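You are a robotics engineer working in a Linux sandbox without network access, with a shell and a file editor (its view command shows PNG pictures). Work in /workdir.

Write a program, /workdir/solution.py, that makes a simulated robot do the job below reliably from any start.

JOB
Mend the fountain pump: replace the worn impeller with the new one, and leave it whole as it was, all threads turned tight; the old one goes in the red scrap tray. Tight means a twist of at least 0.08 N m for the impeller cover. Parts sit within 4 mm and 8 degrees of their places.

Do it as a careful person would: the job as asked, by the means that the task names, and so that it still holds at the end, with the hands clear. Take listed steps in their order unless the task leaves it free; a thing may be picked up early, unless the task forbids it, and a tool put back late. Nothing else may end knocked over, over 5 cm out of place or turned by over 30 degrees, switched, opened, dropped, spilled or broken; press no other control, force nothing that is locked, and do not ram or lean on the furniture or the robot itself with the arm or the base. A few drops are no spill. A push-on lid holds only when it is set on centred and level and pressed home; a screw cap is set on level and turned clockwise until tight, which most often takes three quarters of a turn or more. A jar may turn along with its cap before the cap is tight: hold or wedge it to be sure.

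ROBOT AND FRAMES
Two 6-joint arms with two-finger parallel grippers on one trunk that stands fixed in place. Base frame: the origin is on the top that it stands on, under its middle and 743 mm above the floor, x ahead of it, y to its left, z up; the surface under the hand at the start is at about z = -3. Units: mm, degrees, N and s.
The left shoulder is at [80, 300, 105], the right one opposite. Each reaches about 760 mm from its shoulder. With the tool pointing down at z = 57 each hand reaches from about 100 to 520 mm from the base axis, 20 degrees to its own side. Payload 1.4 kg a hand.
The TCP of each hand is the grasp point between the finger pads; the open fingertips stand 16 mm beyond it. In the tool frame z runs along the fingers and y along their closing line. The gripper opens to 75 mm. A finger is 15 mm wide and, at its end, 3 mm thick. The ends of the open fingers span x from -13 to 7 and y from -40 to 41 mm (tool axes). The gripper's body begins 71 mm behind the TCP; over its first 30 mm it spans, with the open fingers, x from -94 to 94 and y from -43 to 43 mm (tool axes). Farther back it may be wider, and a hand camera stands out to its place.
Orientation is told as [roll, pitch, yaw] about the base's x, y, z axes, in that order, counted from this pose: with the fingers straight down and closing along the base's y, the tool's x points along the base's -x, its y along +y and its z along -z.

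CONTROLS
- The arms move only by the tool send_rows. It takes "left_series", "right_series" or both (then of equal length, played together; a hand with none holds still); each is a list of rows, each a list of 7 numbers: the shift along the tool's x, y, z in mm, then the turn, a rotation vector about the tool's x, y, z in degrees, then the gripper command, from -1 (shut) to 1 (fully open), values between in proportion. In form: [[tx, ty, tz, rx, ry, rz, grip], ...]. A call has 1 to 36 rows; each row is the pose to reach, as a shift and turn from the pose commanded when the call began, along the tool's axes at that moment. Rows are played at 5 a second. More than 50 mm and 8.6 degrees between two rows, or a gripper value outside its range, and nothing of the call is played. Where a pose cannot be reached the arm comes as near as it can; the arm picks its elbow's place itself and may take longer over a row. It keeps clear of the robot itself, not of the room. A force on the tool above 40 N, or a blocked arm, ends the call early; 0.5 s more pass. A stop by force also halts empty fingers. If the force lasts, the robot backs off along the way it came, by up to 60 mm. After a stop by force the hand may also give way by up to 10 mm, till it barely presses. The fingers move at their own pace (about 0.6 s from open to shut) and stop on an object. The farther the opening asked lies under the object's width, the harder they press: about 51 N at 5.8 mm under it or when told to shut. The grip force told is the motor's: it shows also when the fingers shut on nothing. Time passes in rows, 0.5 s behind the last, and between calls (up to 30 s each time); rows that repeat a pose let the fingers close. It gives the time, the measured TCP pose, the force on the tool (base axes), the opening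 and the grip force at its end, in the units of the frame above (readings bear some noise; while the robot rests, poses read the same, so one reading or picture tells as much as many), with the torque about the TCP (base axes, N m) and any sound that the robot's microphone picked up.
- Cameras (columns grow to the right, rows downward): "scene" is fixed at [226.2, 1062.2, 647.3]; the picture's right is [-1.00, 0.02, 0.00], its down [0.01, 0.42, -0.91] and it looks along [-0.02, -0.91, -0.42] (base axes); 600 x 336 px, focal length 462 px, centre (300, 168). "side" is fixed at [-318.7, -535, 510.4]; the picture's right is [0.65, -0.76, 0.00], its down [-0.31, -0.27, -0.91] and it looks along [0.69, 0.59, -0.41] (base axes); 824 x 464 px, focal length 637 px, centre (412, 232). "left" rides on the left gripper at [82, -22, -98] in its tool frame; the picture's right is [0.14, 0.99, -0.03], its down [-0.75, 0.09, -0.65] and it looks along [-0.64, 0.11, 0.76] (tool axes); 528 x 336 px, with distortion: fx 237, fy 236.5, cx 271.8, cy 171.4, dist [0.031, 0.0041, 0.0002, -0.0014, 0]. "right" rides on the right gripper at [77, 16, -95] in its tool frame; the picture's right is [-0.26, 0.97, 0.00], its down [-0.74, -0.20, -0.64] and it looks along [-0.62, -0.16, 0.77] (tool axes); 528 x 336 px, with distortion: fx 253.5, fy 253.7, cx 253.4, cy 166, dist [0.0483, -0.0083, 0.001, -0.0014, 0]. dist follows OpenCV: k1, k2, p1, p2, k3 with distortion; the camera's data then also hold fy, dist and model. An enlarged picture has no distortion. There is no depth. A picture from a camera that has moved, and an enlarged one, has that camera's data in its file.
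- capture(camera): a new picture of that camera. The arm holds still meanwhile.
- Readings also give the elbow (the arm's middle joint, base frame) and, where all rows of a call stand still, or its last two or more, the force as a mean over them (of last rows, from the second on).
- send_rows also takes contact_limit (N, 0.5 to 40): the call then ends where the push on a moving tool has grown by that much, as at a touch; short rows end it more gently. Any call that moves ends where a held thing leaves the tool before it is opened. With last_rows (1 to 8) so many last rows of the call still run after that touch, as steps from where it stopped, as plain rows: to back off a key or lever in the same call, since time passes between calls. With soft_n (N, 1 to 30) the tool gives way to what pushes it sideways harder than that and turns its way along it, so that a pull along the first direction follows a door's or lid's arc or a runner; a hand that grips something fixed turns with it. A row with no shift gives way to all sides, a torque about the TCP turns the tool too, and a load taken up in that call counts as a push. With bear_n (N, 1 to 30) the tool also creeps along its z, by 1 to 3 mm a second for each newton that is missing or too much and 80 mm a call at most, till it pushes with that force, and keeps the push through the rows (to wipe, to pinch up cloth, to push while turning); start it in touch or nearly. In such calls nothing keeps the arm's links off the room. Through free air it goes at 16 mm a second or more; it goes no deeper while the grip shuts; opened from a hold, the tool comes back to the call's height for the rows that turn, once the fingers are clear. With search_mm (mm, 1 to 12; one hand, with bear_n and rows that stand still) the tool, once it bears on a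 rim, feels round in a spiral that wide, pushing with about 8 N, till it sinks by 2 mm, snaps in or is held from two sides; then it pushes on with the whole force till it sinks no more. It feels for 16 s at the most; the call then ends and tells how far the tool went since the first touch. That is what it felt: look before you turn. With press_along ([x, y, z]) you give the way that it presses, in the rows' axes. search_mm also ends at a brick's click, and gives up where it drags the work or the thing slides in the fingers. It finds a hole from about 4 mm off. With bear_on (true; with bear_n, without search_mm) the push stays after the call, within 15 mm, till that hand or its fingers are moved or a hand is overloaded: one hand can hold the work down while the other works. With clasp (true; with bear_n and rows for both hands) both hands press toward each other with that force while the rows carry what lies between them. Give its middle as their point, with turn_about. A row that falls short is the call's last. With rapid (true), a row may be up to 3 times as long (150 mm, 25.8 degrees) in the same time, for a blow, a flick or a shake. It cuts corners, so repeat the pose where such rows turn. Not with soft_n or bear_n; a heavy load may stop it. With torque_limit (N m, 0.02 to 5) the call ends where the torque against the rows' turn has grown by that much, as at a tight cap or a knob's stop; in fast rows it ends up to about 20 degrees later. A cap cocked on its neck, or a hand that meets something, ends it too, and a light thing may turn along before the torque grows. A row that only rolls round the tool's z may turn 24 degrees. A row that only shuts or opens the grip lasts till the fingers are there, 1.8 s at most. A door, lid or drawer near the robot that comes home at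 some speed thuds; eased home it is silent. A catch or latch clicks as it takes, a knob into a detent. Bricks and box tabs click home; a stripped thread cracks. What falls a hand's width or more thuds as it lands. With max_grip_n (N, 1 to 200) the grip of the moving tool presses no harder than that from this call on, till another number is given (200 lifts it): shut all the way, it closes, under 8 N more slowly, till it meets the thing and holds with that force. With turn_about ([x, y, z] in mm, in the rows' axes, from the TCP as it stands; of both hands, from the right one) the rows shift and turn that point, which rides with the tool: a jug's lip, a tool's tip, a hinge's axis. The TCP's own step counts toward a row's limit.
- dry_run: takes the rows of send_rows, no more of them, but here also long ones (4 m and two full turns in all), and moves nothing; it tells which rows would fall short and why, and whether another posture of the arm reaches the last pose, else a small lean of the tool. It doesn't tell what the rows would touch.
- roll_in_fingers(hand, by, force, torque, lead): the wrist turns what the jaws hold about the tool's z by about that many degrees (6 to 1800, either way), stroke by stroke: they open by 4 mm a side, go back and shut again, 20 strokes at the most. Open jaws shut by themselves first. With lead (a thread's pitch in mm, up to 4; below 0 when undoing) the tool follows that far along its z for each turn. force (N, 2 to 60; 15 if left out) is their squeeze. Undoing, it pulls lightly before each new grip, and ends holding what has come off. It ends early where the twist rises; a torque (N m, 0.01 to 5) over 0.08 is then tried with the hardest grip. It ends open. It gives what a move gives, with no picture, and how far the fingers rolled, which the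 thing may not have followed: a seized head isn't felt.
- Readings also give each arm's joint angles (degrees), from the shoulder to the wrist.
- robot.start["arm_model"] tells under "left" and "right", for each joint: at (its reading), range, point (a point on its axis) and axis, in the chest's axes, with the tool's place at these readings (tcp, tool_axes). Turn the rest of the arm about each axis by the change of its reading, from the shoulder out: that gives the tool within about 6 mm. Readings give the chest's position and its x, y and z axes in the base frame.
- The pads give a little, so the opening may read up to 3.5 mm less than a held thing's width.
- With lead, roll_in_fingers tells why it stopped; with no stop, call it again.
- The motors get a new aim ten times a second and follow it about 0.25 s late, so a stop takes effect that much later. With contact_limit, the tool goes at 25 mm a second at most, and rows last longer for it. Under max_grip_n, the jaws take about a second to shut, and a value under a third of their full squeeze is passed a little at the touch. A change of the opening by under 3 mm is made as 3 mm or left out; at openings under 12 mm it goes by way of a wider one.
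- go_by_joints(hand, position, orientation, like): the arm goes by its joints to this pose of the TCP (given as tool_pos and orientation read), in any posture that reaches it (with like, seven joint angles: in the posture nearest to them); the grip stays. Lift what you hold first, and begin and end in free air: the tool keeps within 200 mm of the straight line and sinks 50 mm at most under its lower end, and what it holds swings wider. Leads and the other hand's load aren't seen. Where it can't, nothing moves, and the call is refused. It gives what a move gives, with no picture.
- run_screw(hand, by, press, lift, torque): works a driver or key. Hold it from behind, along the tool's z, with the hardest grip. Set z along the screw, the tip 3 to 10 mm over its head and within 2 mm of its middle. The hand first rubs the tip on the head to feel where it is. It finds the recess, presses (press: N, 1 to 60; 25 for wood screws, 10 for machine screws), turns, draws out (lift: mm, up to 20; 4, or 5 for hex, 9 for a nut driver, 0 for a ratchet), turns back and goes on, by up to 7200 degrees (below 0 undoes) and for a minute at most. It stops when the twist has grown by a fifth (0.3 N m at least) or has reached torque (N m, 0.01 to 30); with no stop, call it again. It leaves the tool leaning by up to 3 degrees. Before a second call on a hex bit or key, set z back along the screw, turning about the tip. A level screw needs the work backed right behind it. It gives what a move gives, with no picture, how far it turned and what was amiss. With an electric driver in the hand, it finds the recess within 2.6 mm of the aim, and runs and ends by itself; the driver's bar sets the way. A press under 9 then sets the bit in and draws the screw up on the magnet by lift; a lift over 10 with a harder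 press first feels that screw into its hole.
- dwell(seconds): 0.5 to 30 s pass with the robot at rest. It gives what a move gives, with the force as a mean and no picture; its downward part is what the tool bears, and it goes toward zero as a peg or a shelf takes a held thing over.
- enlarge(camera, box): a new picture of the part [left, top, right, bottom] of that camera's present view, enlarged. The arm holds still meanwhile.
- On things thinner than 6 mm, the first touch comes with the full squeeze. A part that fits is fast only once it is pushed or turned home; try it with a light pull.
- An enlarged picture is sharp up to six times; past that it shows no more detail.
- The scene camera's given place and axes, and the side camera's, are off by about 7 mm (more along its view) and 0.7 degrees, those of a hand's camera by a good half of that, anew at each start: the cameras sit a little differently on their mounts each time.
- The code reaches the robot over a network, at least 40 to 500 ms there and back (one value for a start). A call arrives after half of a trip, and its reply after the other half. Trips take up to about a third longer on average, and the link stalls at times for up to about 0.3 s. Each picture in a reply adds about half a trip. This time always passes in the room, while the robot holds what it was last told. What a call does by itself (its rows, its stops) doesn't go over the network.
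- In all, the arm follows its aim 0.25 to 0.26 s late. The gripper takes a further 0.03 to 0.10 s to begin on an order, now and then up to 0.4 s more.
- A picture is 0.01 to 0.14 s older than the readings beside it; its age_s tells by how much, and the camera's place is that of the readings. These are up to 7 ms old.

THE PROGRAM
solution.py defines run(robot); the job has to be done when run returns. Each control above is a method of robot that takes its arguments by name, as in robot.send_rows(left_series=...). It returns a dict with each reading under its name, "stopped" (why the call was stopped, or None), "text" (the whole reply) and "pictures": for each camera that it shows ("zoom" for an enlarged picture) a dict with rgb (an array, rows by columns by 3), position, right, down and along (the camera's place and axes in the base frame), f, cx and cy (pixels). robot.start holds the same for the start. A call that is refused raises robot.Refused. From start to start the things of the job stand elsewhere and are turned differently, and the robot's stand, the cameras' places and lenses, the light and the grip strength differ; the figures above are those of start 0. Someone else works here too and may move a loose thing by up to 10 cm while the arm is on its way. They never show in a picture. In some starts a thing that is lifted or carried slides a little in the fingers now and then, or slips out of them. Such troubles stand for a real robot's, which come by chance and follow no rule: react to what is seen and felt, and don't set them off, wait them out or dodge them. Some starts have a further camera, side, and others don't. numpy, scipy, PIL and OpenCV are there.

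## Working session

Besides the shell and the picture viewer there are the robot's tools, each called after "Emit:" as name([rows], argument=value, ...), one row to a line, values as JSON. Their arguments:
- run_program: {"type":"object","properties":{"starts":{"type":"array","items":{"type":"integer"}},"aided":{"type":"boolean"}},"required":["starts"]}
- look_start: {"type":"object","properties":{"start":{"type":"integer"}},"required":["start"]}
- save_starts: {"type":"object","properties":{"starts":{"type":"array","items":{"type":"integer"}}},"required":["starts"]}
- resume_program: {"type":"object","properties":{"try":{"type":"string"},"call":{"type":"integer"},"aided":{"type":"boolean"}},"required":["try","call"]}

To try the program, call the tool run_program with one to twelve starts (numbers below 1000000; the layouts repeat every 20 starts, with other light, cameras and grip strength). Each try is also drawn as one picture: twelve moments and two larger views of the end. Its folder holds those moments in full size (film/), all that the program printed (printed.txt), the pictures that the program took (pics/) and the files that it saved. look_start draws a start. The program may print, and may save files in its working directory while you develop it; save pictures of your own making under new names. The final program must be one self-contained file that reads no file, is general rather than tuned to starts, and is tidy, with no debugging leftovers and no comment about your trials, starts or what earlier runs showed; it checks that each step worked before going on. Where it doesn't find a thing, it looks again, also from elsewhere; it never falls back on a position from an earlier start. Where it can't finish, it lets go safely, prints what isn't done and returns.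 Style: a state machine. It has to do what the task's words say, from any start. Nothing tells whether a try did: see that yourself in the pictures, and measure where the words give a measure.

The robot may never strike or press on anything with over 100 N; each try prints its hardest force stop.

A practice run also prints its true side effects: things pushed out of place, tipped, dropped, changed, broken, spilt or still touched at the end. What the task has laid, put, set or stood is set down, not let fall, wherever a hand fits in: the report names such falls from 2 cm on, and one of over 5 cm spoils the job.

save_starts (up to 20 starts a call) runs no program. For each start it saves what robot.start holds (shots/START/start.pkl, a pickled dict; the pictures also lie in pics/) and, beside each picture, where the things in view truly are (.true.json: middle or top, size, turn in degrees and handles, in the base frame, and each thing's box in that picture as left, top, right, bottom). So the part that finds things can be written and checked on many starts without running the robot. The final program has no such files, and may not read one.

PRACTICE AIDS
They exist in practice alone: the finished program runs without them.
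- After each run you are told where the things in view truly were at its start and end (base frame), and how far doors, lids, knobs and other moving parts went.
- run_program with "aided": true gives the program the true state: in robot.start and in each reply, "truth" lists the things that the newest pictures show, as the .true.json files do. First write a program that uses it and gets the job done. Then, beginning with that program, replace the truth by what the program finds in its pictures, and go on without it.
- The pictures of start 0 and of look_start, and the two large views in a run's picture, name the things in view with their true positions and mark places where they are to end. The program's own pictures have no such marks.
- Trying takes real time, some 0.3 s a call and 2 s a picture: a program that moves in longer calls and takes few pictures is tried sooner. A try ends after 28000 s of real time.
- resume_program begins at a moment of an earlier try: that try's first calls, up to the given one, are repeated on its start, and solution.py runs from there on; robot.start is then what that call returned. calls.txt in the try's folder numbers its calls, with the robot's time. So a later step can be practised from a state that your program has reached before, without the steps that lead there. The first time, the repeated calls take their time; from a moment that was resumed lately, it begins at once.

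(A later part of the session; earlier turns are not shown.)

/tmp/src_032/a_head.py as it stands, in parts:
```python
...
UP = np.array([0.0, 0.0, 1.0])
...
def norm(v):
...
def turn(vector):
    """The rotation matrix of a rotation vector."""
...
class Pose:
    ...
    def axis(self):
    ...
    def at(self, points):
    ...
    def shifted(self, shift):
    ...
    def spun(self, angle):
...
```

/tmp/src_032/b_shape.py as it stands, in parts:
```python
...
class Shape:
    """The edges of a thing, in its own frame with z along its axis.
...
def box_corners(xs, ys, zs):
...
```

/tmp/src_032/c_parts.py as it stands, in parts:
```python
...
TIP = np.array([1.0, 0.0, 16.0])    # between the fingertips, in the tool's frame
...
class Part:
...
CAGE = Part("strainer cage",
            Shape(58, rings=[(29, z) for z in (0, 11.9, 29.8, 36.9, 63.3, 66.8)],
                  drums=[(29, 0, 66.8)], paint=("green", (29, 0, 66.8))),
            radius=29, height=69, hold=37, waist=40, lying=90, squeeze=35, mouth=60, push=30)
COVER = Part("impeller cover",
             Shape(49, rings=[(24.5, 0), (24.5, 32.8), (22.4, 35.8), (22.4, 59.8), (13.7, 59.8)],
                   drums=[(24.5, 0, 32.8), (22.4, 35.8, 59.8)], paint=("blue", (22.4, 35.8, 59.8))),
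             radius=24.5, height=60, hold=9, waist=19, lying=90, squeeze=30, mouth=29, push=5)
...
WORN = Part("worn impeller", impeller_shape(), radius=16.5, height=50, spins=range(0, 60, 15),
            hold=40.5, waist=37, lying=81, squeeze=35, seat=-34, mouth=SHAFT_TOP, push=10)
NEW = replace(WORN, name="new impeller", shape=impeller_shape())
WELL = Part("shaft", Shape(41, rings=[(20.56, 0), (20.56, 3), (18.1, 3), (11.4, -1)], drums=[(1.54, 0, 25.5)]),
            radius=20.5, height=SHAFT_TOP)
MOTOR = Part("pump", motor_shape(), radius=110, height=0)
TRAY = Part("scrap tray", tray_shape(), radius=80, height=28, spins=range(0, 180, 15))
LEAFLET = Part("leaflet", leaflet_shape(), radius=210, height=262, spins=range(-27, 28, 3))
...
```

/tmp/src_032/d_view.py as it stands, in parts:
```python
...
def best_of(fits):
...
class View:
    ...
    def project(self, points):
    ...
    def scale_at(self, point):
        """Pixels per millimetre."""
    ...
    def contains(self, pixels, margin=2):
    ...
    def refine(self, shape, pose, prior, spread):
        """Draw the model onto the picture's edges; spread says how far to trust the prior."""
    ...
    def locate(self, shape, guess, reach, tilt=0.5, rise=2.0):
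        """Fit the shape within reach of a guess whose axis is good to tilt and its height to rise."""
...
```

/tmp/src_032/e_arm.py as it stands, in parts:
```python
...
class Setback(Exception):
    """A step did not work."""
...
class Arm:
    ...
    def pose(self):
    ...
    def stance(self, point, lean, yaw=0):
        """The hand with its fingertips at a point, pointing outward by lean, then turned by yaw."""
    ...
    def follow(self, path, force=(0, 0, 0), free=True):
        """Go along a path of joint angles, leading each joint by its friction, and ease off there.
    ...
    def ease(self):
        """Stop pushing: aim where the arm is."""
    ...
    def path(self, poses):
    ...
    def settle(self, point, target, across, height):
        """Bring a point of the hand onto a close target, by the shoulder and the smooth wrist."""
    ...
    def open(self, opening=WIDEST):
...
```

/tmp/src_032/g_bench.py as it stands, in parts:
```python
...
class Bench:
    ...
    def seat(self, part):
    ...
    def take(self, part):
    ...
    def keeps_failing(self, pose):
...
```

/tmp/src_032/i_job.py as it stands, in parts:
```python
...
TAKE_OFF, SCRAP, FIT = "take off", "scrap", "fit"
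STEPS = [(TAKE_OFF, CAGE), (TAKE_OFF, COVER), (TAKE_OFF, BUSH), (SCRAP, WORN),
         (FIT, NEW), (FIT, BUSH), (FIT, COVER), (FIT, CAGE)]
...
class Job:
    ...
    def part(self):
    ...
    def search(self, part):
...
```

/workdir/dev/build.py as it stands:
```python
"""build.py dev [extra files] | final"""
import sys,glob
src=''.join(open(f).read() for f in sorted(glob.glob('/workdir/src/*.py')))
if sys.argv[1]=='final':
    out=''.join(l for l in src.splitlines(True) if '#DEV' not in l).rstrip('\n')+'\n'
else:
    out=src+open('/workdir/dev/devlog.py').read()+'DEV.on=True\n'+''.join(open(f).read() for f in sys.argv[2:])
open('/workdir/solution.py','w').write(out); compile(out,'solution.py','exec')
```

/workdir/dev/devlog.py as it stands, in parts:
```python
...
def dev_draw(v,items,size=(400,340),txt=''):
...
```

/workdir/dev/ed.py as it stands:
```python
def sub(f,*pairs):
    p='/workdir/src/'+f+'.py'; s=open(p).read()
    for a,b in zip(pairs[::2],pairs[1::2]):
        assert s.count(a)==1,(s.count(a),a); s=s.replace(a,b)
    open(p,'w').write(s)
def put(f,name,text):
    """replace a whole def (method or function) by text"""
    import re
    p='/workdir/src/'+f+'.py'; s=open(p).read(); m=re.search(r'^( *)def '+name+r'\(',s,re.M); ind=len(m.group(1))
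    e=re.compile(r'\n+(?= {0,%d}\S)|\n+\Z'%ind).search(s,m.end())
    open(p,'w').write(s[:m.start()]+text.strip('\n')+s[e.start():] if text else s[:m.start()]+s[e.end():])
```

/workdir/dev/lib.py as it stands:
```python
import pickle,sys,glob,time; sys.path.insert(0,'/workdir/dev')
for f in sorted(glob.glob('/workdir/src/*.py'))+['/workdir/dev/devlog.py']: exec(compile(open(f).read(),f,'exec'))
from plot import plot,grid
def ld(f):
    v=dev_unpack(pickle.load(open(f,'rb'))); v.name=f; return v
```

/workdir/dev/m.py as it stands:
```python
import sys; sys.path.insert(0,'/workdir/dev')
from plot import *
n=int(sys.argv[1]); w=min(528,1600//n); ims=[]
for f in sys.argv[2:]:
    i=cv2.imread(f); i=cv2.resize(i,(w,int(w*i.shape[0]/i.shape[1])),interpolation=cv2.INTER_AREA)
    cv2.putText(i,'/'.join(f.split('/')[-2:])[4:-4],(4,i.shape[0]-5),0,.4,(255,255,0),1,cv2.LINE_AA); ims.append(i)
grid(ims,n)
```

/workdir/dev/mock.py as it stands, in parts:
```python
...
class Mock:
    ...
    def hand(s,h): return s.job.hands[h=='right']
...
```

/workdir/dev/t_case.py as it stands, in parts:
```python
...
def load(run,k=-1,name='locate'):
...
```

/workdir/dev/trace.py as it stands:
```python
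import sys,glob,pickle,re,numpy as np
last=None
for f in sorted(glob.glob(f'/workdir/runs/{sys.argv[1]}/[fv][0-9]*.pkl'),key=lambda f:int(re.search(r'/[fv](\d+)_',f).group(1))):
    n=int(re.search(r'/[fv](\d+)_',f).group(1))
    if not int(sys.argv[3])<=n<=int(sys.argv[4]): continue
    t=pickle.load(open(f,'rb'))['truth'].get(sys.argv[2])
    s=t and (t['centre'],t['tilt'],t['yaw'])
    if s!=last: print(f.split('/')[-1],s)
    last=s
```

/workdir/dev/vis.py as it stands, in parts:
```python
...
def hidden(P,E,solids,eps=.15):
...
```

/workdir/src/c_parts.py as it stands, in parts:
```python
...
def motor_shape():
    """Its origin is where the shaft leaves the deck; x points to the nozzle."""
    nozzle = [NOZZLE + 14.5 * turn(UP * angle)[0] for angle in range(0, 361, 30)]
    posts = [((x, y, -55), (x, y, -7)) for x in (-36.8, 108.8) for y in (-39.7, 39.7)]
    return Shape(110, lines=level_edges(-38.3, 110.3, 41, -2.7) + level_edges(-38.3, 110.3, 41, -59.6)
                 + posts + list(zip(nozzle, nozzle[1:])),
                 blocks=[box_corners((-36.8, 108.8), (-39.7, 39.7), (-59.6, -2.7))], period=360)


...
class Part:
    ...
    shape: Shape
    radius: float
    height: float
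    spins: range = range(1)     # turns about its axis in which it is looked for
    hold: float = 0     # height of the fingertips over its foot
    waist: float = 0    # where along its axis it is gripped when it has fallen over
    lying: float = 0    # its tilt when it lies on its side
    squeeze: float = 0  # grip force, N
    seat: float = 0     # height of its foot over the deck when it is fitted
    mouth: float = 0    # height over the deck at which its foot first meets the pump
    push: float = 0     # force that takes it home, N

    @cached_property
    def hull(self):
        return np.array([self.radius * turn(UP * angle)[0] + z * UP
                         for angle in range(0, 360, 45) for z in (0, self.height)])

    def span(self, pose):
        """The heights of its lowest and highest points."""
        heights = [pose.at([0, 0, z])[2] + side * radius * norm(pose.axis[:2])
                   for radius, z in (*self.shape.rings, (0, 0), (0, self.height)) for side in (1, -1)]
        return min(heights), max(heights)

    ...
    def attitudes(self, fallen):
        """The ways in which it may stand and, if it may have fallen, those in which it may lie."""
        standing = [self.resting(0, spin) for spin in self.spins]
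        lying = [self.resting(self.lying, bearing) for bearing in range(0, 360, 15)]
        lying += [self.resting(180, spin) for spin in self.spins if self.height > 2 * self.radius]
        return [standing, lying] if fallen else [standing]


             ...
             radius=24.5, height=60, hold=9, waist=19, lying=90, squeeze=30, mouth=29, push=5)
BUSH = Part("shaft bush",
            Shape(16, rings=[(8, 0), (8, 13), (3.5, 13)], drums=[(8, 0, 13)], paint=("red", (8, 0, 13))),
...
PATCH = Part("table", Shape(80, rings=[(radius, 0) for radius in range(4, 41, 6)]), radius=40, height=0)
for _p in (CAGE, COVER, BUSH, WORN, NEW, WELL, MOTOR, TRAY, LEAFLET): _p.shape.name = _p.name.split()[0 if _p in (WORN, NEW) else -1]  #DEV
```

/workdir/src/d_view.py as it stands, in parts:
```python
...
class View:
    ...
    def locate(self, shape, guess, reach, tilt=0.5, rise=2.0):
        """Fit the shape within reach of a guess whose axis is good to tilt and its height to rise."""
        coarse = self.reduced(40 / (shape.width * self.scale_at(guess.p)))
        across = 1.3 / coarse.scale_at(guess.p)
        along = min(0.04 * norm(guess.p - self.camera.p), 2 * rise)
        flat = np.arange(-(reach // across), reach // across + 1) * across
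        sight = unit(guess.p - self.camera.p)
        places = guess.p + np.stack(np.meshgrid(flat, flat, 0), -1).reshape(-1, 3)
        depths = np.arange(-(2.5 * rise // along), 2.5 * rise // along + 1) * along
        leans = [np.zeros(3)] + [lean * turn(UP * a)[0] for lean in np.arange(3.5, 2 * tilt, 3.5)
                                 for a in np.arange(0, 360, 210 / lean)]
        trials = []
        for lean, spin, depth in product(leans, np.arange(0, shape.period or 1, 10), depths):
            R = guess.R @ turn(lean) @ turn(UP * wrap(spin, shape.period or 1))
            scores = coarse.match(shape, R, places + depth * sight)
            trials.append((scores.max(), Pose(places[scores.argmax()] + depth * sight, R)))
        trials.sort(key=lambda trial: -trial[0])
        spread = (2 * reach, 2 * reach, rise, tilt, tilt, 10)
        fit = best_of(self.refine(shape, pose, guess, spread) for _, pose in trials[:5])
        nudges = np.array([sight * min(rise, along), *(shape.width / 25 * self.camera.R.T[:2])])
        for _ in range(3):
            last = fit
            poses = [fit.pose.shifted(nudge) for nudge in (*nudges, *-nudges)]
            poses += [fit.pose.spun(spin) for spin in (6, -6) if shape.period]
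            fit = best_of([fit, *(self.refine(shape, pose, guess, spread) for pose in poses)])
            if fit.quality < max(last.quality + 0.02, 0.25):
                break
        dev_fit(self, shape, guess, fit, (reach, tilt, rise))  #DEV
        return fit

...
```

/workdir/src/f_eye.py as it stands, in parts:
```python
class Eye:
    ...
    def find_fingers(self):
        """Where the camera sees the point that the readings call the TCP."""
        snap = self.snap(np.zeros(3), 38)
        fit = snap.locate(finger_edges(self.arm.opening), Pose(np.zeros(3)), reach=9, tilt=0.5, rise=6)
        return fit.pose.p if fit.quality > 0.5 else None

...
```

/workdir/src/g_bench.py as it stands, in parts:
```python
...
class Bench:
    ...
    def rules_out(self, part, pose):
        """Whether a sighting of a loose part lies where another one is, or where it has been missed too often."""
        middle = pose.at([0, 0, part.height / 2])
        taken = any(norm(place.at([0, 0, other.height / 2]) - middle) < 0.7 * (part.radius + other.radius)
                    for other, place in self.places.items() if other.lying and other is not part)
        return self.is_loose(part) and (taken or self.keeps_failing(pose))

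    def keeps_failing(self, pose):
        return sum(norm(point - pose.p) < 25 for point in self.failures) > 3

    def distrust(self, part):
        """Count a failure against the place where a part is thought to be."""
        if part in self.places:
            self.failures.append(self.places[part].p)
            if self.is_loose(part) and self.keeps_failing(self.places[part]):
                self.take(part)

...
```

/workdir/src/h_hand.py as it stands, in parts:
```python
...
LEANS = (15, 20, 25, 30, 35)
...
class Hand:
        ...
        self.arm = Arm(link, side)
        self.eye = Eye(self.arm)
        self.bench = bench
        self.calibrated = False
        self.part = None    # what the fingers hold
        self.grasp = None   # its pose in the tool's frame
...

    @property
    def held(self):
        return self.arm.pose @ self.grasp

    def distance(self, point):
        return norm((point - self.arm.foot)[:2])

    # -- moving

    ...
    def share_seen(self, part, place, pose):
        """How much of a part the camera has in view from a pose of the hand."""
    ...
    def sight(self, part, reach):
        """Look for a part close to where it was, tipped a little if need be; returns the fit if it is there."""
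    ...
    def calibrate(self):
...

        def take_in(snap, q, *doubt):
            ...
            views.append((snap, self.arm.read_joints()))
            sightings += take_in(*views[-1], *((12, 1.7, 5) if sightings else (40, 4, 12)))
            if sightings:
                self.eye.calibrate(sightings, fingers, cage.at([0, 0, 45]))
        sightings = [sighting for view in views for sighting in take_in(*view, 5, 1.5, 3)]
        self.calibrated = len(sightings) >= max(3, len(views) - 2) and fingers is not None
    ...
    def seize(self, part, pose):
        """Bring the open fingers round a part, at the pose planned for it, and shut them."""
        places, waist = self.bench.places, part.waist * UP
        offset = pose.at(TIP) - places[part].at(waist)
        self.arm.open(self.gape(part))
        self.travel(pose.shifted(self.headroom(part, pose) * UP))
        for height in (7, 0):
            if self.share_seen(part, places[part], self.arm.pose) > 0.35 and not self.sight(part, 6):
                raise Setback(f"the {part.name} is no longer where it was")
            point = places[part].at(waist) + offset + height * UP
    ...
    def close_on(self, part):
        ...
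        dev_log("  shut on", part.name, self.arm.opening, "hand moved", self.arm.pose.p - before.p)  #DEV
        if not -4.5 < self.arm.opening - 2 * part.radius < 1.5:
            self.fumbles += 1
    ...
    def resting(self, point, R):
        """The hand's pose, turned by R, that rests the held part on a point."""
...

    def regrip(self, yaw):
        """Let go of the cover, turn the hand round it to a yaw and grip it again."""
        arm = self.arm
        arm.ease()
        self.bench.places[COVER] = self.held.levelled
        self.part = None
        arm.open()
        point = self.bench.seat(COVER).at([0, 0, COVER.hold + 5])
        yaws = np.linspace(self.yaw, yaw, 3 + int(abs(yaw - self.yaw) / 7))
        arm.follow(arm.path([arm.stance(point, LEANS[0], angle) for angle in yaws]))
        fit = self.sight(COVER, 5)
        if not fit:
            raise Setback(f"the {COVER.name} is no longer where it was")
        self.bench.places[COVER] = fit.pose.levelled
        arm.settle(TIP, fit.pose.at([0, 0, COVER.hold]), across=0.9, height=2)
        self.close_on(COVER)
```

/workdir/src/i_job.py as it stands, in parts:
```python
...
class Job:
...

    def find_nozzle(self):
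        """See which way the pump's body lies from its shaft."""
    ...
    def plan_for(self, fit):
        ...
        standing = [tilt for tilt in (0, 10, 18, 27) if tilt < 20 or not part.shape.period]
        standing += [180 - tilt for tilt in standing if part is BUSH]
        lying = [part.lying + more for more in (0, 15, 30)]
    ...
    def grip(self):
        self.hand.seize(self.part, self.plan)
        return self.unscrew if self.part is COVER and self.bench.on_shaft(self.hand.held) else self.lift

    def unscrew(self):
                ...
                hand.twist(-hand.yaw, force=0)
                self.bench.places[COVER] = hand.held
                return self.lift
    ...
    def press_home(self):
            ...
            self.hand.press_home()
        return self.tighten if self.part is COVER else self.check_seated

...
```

View /workdir/pics/m.png

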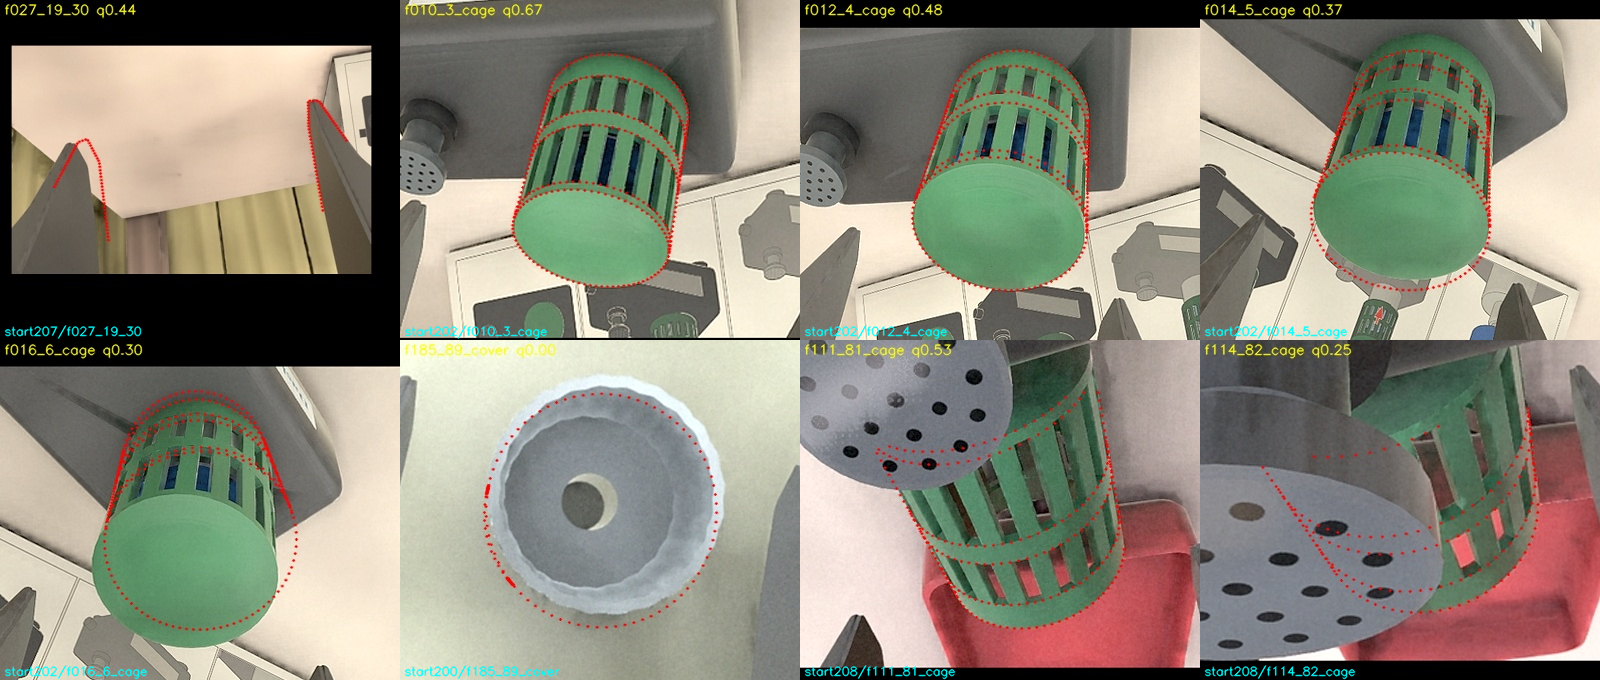

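```bash
cd /workdir
R=runs/032_start; grep -v "^~" ${R}209/log.txt | awk '/DROP/{f=1} f' | awk '!($2=="fit" && $5<0.33)' | head -24 | cut -c1-135; python3 dev/trace.py 032_start209 'foam ring' 380 480 2>&1 | tail -12 | cut -c1-140
```

```text
  341 DROP impeller cover [149.79  -7.09  49.77]
  344 TROUBLE Setback('the held thing left the tool') put_on:1799 find:1649 face:1099 travel:1055 dropping:1960
  344 STATE recover impeller cover t 727.8 cpu 76
  346 STATE put_aside impeller cover t 730.3 cpu 76
  348   spot [150.  30.   0.] 0.72
  350   spot [150. -20.   0.] 0.33
  352   spot [250. 440.   0.] 1.0
  358   down [-3.05 -3.28  7.68]
  363 TROUBLE Setback('the impeller cover does not stand where it was set down') put_aside:1784
  363 STATE recover impeller cover t 767.6 cpu 81
  365 STATE locate impeller cover t 772.6 cpu 81
  385    fit f385_129_cover q 0.4 at [251.   433.05  60.45] d [0.63 0.37 0.45] tilt [-0.07  0.45]
  388    fit f388_148_cover q 0.4 at [250.98 432.89  60.58] d [-3.93  1.97  0.58] tilt [-0.06  0.57]
  389    fit f389_149_cover q 0.38 at [250.93 432.86  60.54] d [-0.07 -0.19  0.09] tilt [-0.01  0.65]
  419    fit f419_151_cover q 0.43 at [250.72 430.49  60.57] d [-0.44  0.31  0.57] tilt [0.21 0.53]
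  422    fit f422_166_cover q 0.4 at [250.79 430.46  60.51] d [ 0.07 -0.03 -0.05] tilt [0.15 0.53]
  428    fit f428_168_cover q 0.4 at [246.88 433.86  60.13] d [ 0.94 -0.85  0.13] tilt [-0.31  0.11]
  429    fit f429_175_cover q 0.4 at [246.92 433.71  60.29] d [ 2.43 -4.67  0.29] tilt [-0.4   0.19]
  432    fit f432_188_cover q 0.38 at [246.85 434.07  60.09] d [-0.04  0.21 -0.04] tilt [-0.3  -0.19]
  436    fit f436_190_cover q 0.34 at [246.18 436.83  59.67] d [ 1.81 -0.64 -0.33] tilt [-1.11 -0.13]
  437    fit f437_195_cover q 0.34 at [238.38 433.43  61.2 ] d [2.28 1.89 1.2 ] tilt [6.41 3.11]
  438    fit f438_202_cover q 0.34 at [247.15 435.99  59.18] d [ 4.9  -3.98 -0.82] tilt [-1.94  0.87]
  446    fit f446_207_cover q 0.39 at [238.09 435.37  60.56] d [0.93 2.58 0.56] tilt [-0.08  0.59]
  450    fit f450_227_cover q 0.39 at [237.69 434.1   61.09] d [-0.39 -1.28  0.52] tilt [-0.12  0.46]
v380_search.pkl ([254.0, 431.0, 12.0], 0, -22.0)
```

```bash
cd /workdir/dev && grep -n "def ld" -A8 lib.py; grep -n "def dev_fit" -A8 devlog.py | cut -c1-260; grep -h "_30 q" ../runs/0[23]*/log.txt | tr -d '[]' | awk '{print $7,$8,$9}' | python3 -c "
import sys,numpy as np; a=np.loadtxt(sys.stdin); print(len(a),a.mean(0),a.std(0),a.min(0),a.max(0))"; grep "_30 q" ../runs/032_start207/log.txt | head -2;  grep "calibrated right" ../runs/032_start207/log.txt | tail -1
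```

```text
4:def ld(f):
5-    v=dev_unpack(pickle.load(open(f,'rb'))); v.name=f; return v
34:def dev_fit(v,shape,guess,fit,args):
35-    if not DEV.on: return
36-    DEV.n+=1; n=f'f{DEV.calls:03d}_{DEV.n}_{dev_name(shape)}'
37-    dev_log('   fit',n,'q',fit.quality,'at',fit.pose.p,'d',fit.pose.p-guess.p,'tilt',np.degrees(fit.pose.axis[:2]))
38-    _pk.dump(dict(dev_pack(v),shape=dict(vars(shape)),guess=(guess.p,guess.R),fit=(fit.pose.p,fit.pose.R),q=fit.quality,args=args),open(n+'.pkl','wb'))
39-    cv2.imwrite(n+'.jpg',dev_draw(v,[(shape,fit.pose)],txt=f'{n} q{fit.quality:.2f}'))
40-def dev_truth(*ks): dev_log('   TRUTH',[(k,t['centre'],t['tilt'],t['yaw']) for k,t in DEV.truth.items() if 'centre' in t and any(a in k for a in ks)])
41-def dev_snap(hand,name):
42-    if not DEV.on: return
119 [-0.60193277  0.20722689 -1.21798319] [3.45033826 2.63814486 4.01623566] [ -9.35  -5.48 -11.28] [8.7  6.13 8.88]
  8    fit f008_2_30 q 0.79 at [-2.49 -3.52  5.01] d [-2.49 -3.52  5.01] tilt [-0.08 -0.07]
  27    fit f027_19_30 q 0.44 at [ 1.51  2.41 -5.86] d [ 1.51  2.41 -5.86] tilt [-0.05 -0.05]
  97   calibrated right [ -0.14   1.04   0.4    1.25  -1.36  -4.42  -0.33   0.28  -0.33  -7.8   -0.44   6.48   9.22 -19.12  -0.55] [0.81 1.75 1.58 0.99 1.2  1.63 1.58 1.89] [-0.42  0.2   0.52]
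```

```bash
cd /workdir/dev && cat > t_fing.py <<'EOF'
from lib import *
o=[];t0=time.time()
for f in sorted(glob.glob('../runs/0[23]*/f*_30.pkl')):
    d=pickle.load(open(f,'rb')); v=ld(f); sh=Shape(1); vars(sh).update(d['shape'])
    fit=v.locate(sh,Pose(np.zeros(3)),12,.5,10); o.append((round(fit.quality,2),round(d['q'],2),round(norm(fit.pose.p-d['fit'][0]),2),fit.pose.p.round(1),f[8:26]))
o.sort(key=lambda x:x[0]); print(*o[:3],sep='\n'); o.sort(key=lambda x:-x[2]); print(*o[:6],sep='\n'); print((time.time()-t0)/len(o))
for f in sorted(glob.glob('../runs/032_start202/f01[2-6]*cage.pkl'))+sorted(glob.glob('../runs/032_start202/f06[1-3]*cage.pkl')):
    d=pickle.load(open(f,'rb')); v=ld(f); s=''
    for a in ((12,4,8),(20,4,12),(40,4,12)):
        t0=time.time(); fit=v.locate(CAGE.shape,Pose(*d['guess']),*a); s+=f' | {fit.quality:.2f} {(fit.pose.p-d["guess"][0]).round()} {np.degrees(fit.pose.axis[:2]).round(1)} {time.time()-t0:.0f}s'
    print(f[-16:-9],round(d['q'],2),s)
EOF
python3 t_fing.py
```

```text
(np.float64(0.7), np.float64(0.7), np.float64(0.01), array([ 0.4,  0.8, -2.9]), '027_start69/f027_1')
(np.float64(0.7), np.float64(0.44), np.float64(8.14), array([  6.2,   1.2, -12.4]), '032_start207/f027_')
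(np.float64(0.71), np.float64(0.71), np.float64(0.01), array([ 3.6,  1.6, -1. ]), '020_start44/f008_2')
(np.float64(0.76), np.float64(0.44), np.float64(19.36), array([  6.3,   1.1, -12.3]), '032_start207/f081_')
(np.float64(0.7), np.float64(0.44), np.float64(8.14), array([  6.2,   1.2, -12.4]), '032_start207/f027_')
(np.float64(0.76), np.float64(0.43), np.float64(7.08), array([  6.6,   1.5, -12. ]), '032_start207/f054_')
(np.float64(0.79), np.float64(0.79), np.float64(0.08), array([-1.6, -3.2, -6.2]), '032_start205/f008_')
(np.float64(0.72), np.float64(0.71), np.float64(0.07), array([-0.6,  0.8,  0.1]), '032_start211/f008_')
(np.float64(0.79), np.float64(0.79), np.float64(0.06), array([ 2.2, -3.4, -7.4]), '020_start46/f008_2')
0.09750457170630704
/f012_4 0.48  | 0.71 [-5.  5. -2.] [0.  0.2] 0s | 0.71 [-5.  5. -2.] [0.  0.2] 1s | 0.71 [-5.  5. -2.] [0.  0.2] 2s
/f014_5 0.37  | 0.63 [-5.  3. -1.] [1.1 0.1] 0s | 0.63 [-5.  3. -1.] [1.1 0.1] 1s | 0.63 [-5.  3. -1.] [1.1 0.1] 2s
/f016_6 0.3  | 0.65 [-9.  2. -2.] [4.1 1.1] 0s | 0.65 [-9.  2. -2.] [4.1 1.1] 1s | 0.65 [-9.  2. -2.] [4.1 1.1] 2s
f061_25 0.37  | 0.63 [-5. -2. -1.] [0.5 0.5] 0s | 0.63 [-5. -2. -1.] [0.5 0.5] 1s | 0.63 [-5. -2. -1.] [0.5 0.5] 2s
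f063_26 0.34  | 0.67 [-9. -1. -1.] [2.9 1.1] 0s | 0.67 [-9. -1. -1.] [2.9 1.1] 1s | 0.67 [-9. -1. -1.] [2.9 1.1] 2s
```

```bash
cd /workdir && PYTHONPATH=dev python3 - <<'EOF'
from ed import *
sub('f_eye','reach=9, tilt=0.5, rise=6','reach=12, tilt=0.5, rise=10')
sub('h_hand','((12, 1.7, 5) if sightings else (40, 4, 12))','((16, 4, 8) if sightings else (40, 4, 12))','take_in(*view, 5, 1.5, 3)','take_in(*view, 8, 3, 5)',
'''            if self.share_seen(part, places[part], self.arm.pose) > 0.35 and not self.sight(part, 6):
''','''            if not self.sight(part, 6) and not self.bench.failures_at(places[part]):
''','''        """Bring the open fingers round a part, at the pose planned for it, and shut them."""''',
'''        """Bring the open fingers round a part, at the pose planned for it, and shut them.

        A part that was missed from here before, and then seen at the same place again, is only hidden.
        """''')
sub('g_bench','''    def keeps_failing(self, pose):
        return sum(norm(point - pose.p) < 25 for point in self.failures) > 3''','''    def failures_at(self, pose):
        return sum(norm(point - pose.p) < 20 for point in self.failures)''','(taken or self.keeps_failing(pose))','(taken or self.failures_at(pose) > 3)','self.keeps_failing(self.places[part]):','self.failures_at(self.places[part]) > 3:')
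sub('c_parts','''                 blocks=[box_corners((-36.8, 108.8), (-39.7, 39.7), (-59.6, -2.7))], period=360)''','''                 blocks=[box_corners((-36.8, 108.8), (-39.7, 39.7), (-59.6, -2.7)),
                         [point - depth * UP for point in nozzle for depth in (0.5, 18)]], period=360)''')
sub('d_view','''            poses += [fit.pose.spun(spin) for spin in (6, -6) if shape.period]
''','''            poses += [fit.pose.spun(spin) for spin in (6, -6) if shape.period]
            poses += [Pose(fit.pose.p, turn(2 * turn(UP * angle)[0]) @ fit.pose.R)
                      for angle in range(0, 360, 90) if tilt > 1]
''')
EOF
cd dev; cat > t_refit.py <<'EOF'
from lib import *
import collections
C=collections.Counter(); t0=time.time()
for f in sorted(glob.glob(f'../runs/{sys.argv[1]}*/f*.pkl')):
    d=pickle.load(open(f,'rb'))
    if not(1<d['args'][1]<3.1 and .25<d['q']<.62): continue
    v=ld(f); sh=Shape(1); vars(sh).update(d['shape']); fit=v.locate(sh,Pose(*d['guess']),*d['args']); C[sh.name]+=1
    if abs(fit.quality-d['q'])>.035 or norm(fit.pose.p-d['fit'][0])>.8: print(f[17:-4],round(d['q'],2),round(fit.quality,2),(fit.pose.p-d['fit'][0]).round(1),round(Pose(*d['fit']).tilt,1),round(fit.pose.tilt,1))
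print(C,time.time()-t0)
EOF
python3 t_refit.py 031 | tail -25
```

```text
85/f212_70_worn 0.28 0.32 [ 1.6 -0.1 -1.1] 0.4 3.8
86/f014_5_cage 0.44 0.67 [-2.5 -0.7  0.5] 2.1 0.9
86/f016_6_cage 0.53 0.63 [ 0.1  0.1 -0.5] 1.6 1.9
86/f024_13_cage 0.45 0.67 [-2.5 -0.7  0.5] 2.2 0.7
86/f024_14_cage 0.5 0.7 [-0.7 -0.1 -0.2] 0.6 0.8
Counter({'cage': 271, 'bush': 61, 'worn': 23, 'cover': 20, 'new': 10}) 96.66865825653076
```

```bash
cd /workdir; cd dev; cat > t_foam.py <<'EOF'
from lib import *
BARE=Shape(49,rings=[(24.5,0),(24.5,32.8),(13,35.8),(13,58)],drums=[(24.5,0,32.8),(13,35.8,58)])
FO=Shape(45,rings=[(22.4,0),(22.4,24),(13.7,24)],drums=[(22.4,0,24)])
k=0
for run,sh,p in (('209',BARE,[161,-8,0]),('209',FO,[251,433,0]),('210',BARE,[275,170,0])):
    c=[]
    for f in sorted(glob.glob(f'../runs/032_start{run}/[vf]*.pkl')):
        if int(f.split('/')[-1][1:4])<(362 if run=='209' else 175) or int(f.split('/')[-1][1:4])>(460 if run=='209' else 330): continue
        v=ld(f); px=v.project(Pose(p).at(box_corners((-25,25),(-25,25),(0,55))))
        if v.contains(px).all(): c.append((v.scale_at(np.array(p,float)),f))
    c.sort(reverse=True)
    for s,f in c[:1]+c[len(c)//3:][:1]:
        v=ld(f); fit=v.locate(sh,Pose(p),12,1,3); print(f[8:],round(s,1),round(fit.quality,2),fit.pose.p.round(1)); cv2.imwrite(f'/tmp/fo{k}.jpg',dev_draw(v,[(sh,fit.pose)] if run=='209' else [(sh,Pose(p).shifted([0,y,0])) for y in(-60,60)],txt=f[-16:])); k+=1
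EOF
python3 t_foam.py; cd ..; python3 dev/m.py 3 /tmp/fo?.jpg
```

```text
032_start209/v396_search.pkl 0.9 0.37 [149.9  -2.   -0.8]
032_start209/v444_search.pkl 0.9 0.38 [151.2  -1.3  -0.5]
032_start209/f450_227_cover.pkl 2.9 0.89 [237.7 435.    1. ]
032_start209/f438_204_cover.pkl 2.0 0.78 [245.3 436.9  -0.6]
032_start210/f227_136_cover.pkl 2.9 0.15 [277.5 170.3   0.5]
032_start210/f194_111_cover.pkl 2.1 0.11 [282.8 181.5  -0.1]
```

View /workdir/pics/m.png

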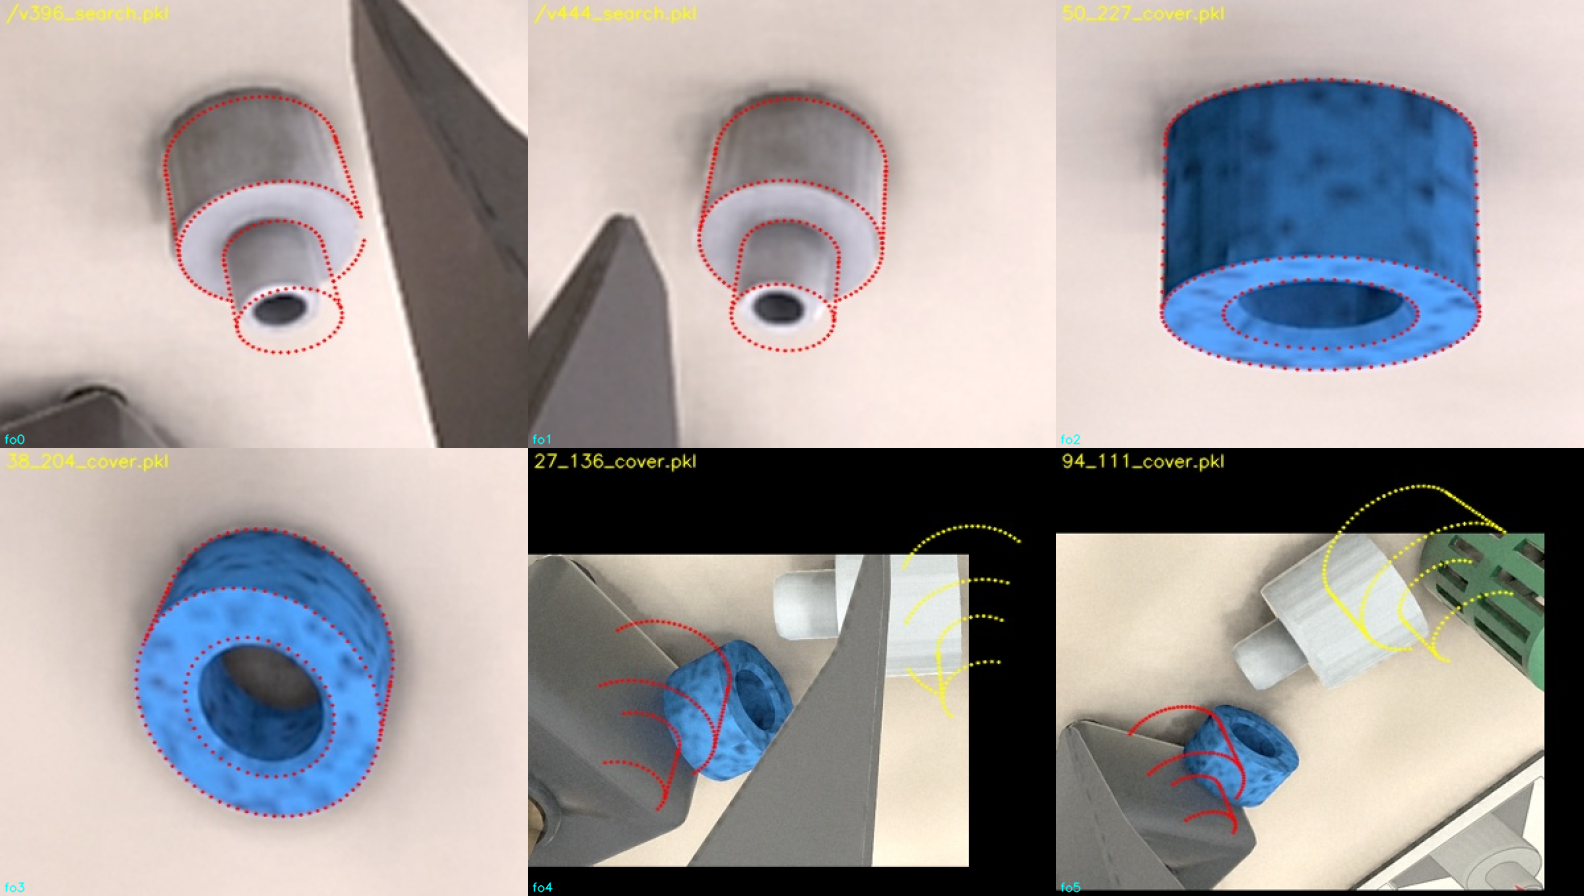

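```bash
cd /workdir/dev; cat > t_foam.py <<'EOF'
from lib import *
def mk(x): return Shape(49,rings=[(24.5,0),(24.5,32.8),(x[0],x[1]),(x[0],x[2]),(x[3],58)],drums=[(24.5,0,32.8),(x[0],x[1],x[2])])
x=np.array([11,35.8,56,6.5]); V=[]
for f in ('209/v396_search','209/v444_search'):
    v=ld(f'../runs/032_start{f}.pkl'); V.append([v,v.locate(mk(x),Pose([150,-2,0]),12,1,3)])
v=ld('../runs/032_start210/f194_111_cover.pkl')
V.append([v,best_of(v.locate(mk(x),COVER.resting(90,b).shifted([262,205,0]),25,5,3) for b in range(-135,-44,15))])
def q(x): return np.mean([v.refine(mk(x),f.pose,f.pose,(9,9,3,1,1,9)).quality for v,f in V])
for it in range(2):
    for i in range(4):
        x=max((x+np.eye(4)[i]*d for d in np.arange(-2,2.1,.25)*(2 if i in(1,2) else 1)),key=q)
    print(x,q(x))
for k,(v,f) in enumerate(V):
    f=v.locate(mk(x),f.pose,5,1,3); print(f.quality,f.pose.p); cv2.imwrite(f'/tmp/fo{k}.jpg',dev_draw(v,[(mk(x),f.pose)]))
EOF
python3 t_foam.py; cd ..; python3 dev/m.py 3 /tmp/fo[012].jpg; sed -n 343,346p runs/032_start209/calls.txt | cut -c1-200; ls runs/032_start209 runs/032_start210 | grep -E "state_(36|1[5-8])"
```

```text
[10.5  35.3  58.    6.25] 0.48292018353634364
[10.5  35.3  56.    5.75] 0.4848889479929155
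0.49205428388150146 [149.46  -7.45   0.38]
0.48027245817664044 [150.06  -5.09   0.5 ]
0.4867598105065003 [264.27 221.77  24.12]
343 724.8 s send_rows
344 727.8 s send_rows
345 729.0 s send_rows
346 730.3 s send_rows
state_164_put_aside.txt
state_176_locate.txt
state_363_recover.txt
state_365_locate.txt
state_156_put_aside.txt
state_160_recover.txt
state_163_locate.txt
```

View /workdir/pics/m.png

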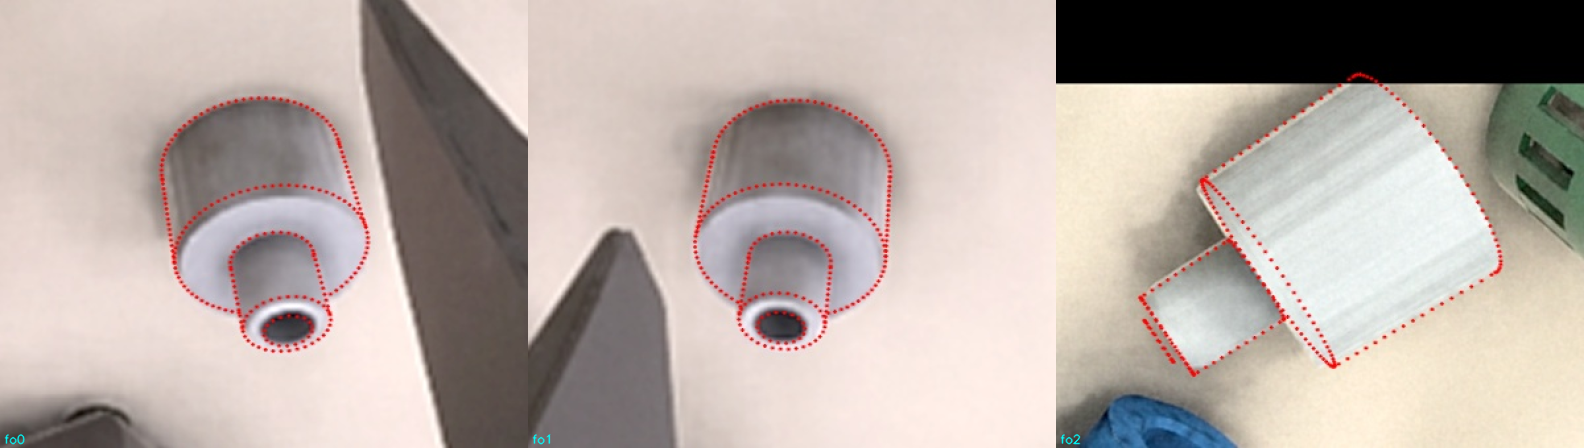

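```bash
cd /workdir/dev; sed -i 's/^def mk.*/def mk(x): return Shape(49,rings=[(24.5,0),(x[4],x[1]),(x[0],x[1]),(x[5],58),(x[3],58)],drums=[(24.5,0,x[1]),(x[0],x[1],x[2])])/; s/^x=np.array.*; V/x=np.array([10.75,35.8,55,6.25,24.5,9]); V/; s/range(4):/range(6):/; s/np.eye(4)/np.eye(6)/' t_foam.py; python3 t_foam.py; grep -n "def dev_state" -A26 devlog.py | cut -c1-330
```

```text
[10.75 36.3  59.    4.25 23.75  7.  ] 0.6436118144685014
[10.75 35.8  59.    2.25 23.5   5.  ] 0.6533253454733021
0.6930871961079873 [149.8   -6.23  -1.04]
0.6436106290794618 [150.32  -4.44  -0.3 ]
0.6367218823965218 [264.39 222.79  24.34]
45:def dev_state(job,name):
46-    if not DEV.on: return
47-    if DEV.calls>1250: job.setbacks=99
48-    dev_log('STATE',name,job.steps and job.part.name,'t',DEV.t,'cpu',round(_time.process_time())); P=lambda p:p and (p.p.tolist(),p.R.tolist())
49-    d=dict(arm_model=job.link.readings['arm_model'],chest=job.link.readings['chest position'],calls=DEV.calls,state=name,steps=len(job.steps),surveyed=job.surveyed,hand=job.hands.index(job.hand),stack=[p.name for p in job.bench.stack],spins={k.name:v.tolist() for k,v in job.bench.spins.items()},takers=len(job.takers),places={
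50-      hands=[dict(cal=h.calibrated,part=h.part and h.part.name,grasp=P(h.grasp),mount=P(h.eye.mount),lens=(P(h.eye.lens.camera),float(h.eye.lens.focal),h.eye.lens.centre.tolist()),offsets=h.arm.offsets.tolist(),shift=h.arm.shift.tolist(),aim=h.arm.aim.tolist(),grip=float(h.arm.grip)) for h in job.hands])
51-    if name in('locate','recover','put_on','scrap','put_aside','tighten'): open(f'state_{DEV.calls:03d}_{name}.txt','w').write(repr(d))
52-def dev_restore(robot,d):
53-    parts={p.name:p for p in (CAGE,COVER,BUSH,WORN,NEW,WELL,MOTOR,TRAY,LEAFLET)}; P=lambda a:a and Pose(a[0],np.array(a[1]))
54-    robot.start.setdefault('arm_model',d['arm_model']); robot.start.setdefault('chest position',d['chest'])
55-    robot.start['pictures']={s:dict(rgb=np.zeros((336,528,3),np.uint8),position=[0,0,0],right=[1,0,0],down=[0,1,0],along=[0,0,1],f=1,cx=0,cy=0) for s in('left','right')}
56-    job=Job(robot); DEV.calls=d['calls']; job.bench.stack=[parts[n] for n in d['stack']]; job.bench.places={parts[k]:P(v) for k,v in d['places'].items()}
57-    for h,e in zip(job.hands,d['hands']):
58-        h.calibrated=e['cal']; h.part=parts.get(e['part']); h.grasp=P(e['grasp']); h.eye.mount=P(e['mount']); h.eye.lens=View(h.eye.lens.rgb,P(e['lens'][0]),*e['lens'][1:])
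59-        a=h.arm; a.offsets,a.shift,a.aim,a.grip=np.array(e['offsets']),np.array(e['shift']),np.array(e['aim']),e['grip']
60-    job.bench.spins={parts[k]:np.array(v) for k,v in d.get('spins',{}).items()}; job.takers=job.hands[:d.get('takers',0)]
61-    job.steps=STEPS[-d['steps']:]; job.surveyed=d['surveyed']; job.hand=job.hands[d['hand']]; DEV.first=d['state']
62-    return job
63-def dev_trouble(e):
64-    dev_log('TROUBLE',repr(e),' '.join(f'{f.name}:{f.lineno}' for f in _tb.extract_tb(e.__traceback__)[1:]))
65-    if not isinstance(e,Setback): print('BUG',' '.join(f'{f.name}:{f.lineno}' for f in _tb.extract_tb(e.__traceback__)[1:]))
```

```bash
cd /workdir && PYTHONPATH=dev python3 - <<'EOF'
from ed import *
sub('c_parts','''BUSH = Part("shaft bush",''','''BARE_COVER = replace(COVER, name="bare impeller cover", height=58,
                     shape=Shape(49, rings=[(24.5, 0), (23.7, 35.8), (10.75, 35.8), (6.2, 58)],
                                 drums=[(24.5, 0, 35), (10.75, 35.8, 57.5)]))
COVERS = COVER, BARE_COVER
FOAM = Part("foam ring",
            Shape(45, rings=[(22.4, 0), (22.4, 24), (13.7, 24)], drums=[(22.4, 0, 24)], paint=("blue", (22.4, 0, 24))),
            radius=22.4, height=24, hold=7, waist=12, lying=90, squeeze=4, give=14, seat=35.8, mouth=57, push=5)
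BUSH = Part("shaft bush",''',
'''    seat: float = 0 ''','''    give: float = 4.5   # how much less than its width the grip may read
    seat: float = 0 ''',
'''    def span(self, pose):''','''    @property
    def reversible(self):
        """Whether it is a plain ring, which is the same from both ends."""
        return self.height < 2 * self.radius

    def span(self, pose):''',
'if self.height > 2 * self.radius]','if not self.reversible]',
'for _p in (CAGE, COVER, BUSH, WORN, NEW, WELL, MOTOR, TRAY, LEAFLET): _p.shape.name = _p.name.split()[0 if _p in (WORN, NEW) else -1]','for _p in (CAGE, COVER, BUSH, WORN, NEW, WELL, MOTOR, TRAY, LEAFLET, FOAM, BARE_COVER): _p.shape.name = _p.name.split()[0 if _p in (WORN, NEW, FOAM, BARE_COVER) else -1]')
sub('h_hand','if not -4.5 < self.arm.opening','if not -part.give < self.arm.opening')
put('h_hand','regrip','''    def regrip(self, yaw):
        """Let go of the cover, turn the hand round it to a yaw and grip it again."""
        arm, cover = self.arm, self.part
        arm.ease()
        self.bench.places[cover] = self.held.levelled
        self.part = None
        arm.open()
        point = self.bench.seat(cover).at([0, 0, cover.hold + 5])
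        yaws = np.linspace(self.yaw, yaw, 3 + int(abs(yaw - self.yaw) / 7))
        arm.follow(arm.path([arm.stance(point, LEANS[0], angle) for angle in yaws]))
        fit = self.sight(cover, 5)
        if not fit:
            raise Setback(f"the {cover.name} is no longer where it was")
        self.bench.places[cover] = fit.pose.levelled
        arm.settle(TIP, fit.pose.at([0, 0, cover.hold]), across=0.9, height=2)
        self.close_on(cover)
''')
sub('i_job','for tilt in standing if part is BUSH]','for tilt in standing if part.reversible]',
'if self.part is COVER and self.bench','if self.part in COVERS and self.bench',
'self.bench.places[COVER] = hand.held','self.bench.places[self.part] = hand.held',
'self.tighten if self.part is COVER else','self.tighten if self.part in COVERS else',
'''        if not fit:
            self.setbacks, self''','''        if not fit and part is COVER and loose:
            self.check_foam()
        if not fit:
            self.setbacks, self''',
'''    def find_nozzle(self):''','''    def check_foam(self):
        """If the foam ring lies about by itself, the cover goes on without it, and the ring after that."""
        self.bench.take(COVER)
        self.bench.failures = []
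        self.search(FOAM)
        self.bench.spins[BARE_COVER] = self.bench.spins[COVER]
        self.steps = [(action, BARE_COVER if part is COVER else part) for action, part in self.steps]
        self.steps.insert(-1, (FIT, FOAM))
        self.setbacks = 0
        raise Setback(f"the {FOAM.name} has come off the {COVER.name}")

    def find_nozzle(self):''')
s=open('dev/devlog.py').read()
s=s.replace("WELL,MOTOR,TRAY,LEAFLET)}","WELL,MOTOR,TRAY,LEAFLET,FOAM,BARE_COVER)}").replace("steps=len(job.steps),","steps=len(job.steps),steplist=[(a,p.name) for a,p in job.steps],").replace("job.steps=STEPS[-d['steps']:];","job.steps=[(a,parts[n]) for a,n in d['steplist']] if 'steplist' in d else STEPS[-d['steps']:];")
open('dev/devlog.py','w').write(s)
EOF
tail -5 src/h_hand.py | cat -A | cut -c1-40; cat dev/resumes.py; ls runs/032_start200 runs/032_start208 | grep recover | head -30 | tr '\n' ' '
```

```text
        self.bench.places[cover] = fit.p
        arm.settle(TIP, fit.pose.at([0, 
        self.close_on(cover)$
$
$
"""resumes.py nsteps statefiles...: one solution.py that resumes at whichever state matches the time; stops after nsteps steps"""
import sys,os,subprocess
D={}
for f in sys.argv[2:]:
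    d=eval(open(f).read().replace('np.True_','True').replace('np.False_','False')); r=os.path.dirname(f)
    t=next(float(l.split()[1]) for l in open(r+'/calls.txt') if l.split()[0]==str(d['calls'])); D[t]=d; print(os.path.basename(r),d['calls'],t)
open('/tmp/res.py','w').write(f'''
DEV_D={D!r}
def run(robot):
    job=dev_restore(robot,DEV_D[min(DEV_D,key=lambda t:abs(t-robot.start['t']))]); job.steps=job.steps[:{sys.argv[1]}]; job.run()
''')
subprocess.run(['python3','/workdir/dev/build.py','dev','/tmp/res.py'])
state_157_recover.txt state_186_recover.txt state_194_recover.txt state_202_recover.txt state_210_recover.txt state_292_recover.txt state_333_recover.txt state_341_recover.txt state_349_recover.txt state_357_recover.txt state_078_recover.txt state_115_recover.txt state_129_recover.txt state_142_recover.txt state_161_recover.txt state_193_recover.txt state_228_recover.txt state_262_recover.txt state_298_recover.txt state_332_recover.txt state_366_recover.txt state_400_recover.txt 
```

```bash
cd /workdir && R=runs/032_start; python3 dev/resumes.py 9 ${R}209/state_365_locate.txt ${R}210/state_163_locate.txt ${R}200/state_157_recover.txt ${R}208/state_078_recover.txt
```

```text
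032_start209 365 772.6
032_start210 163 336.3
032_start200 157 291.3
032_start208 78 158.6
```

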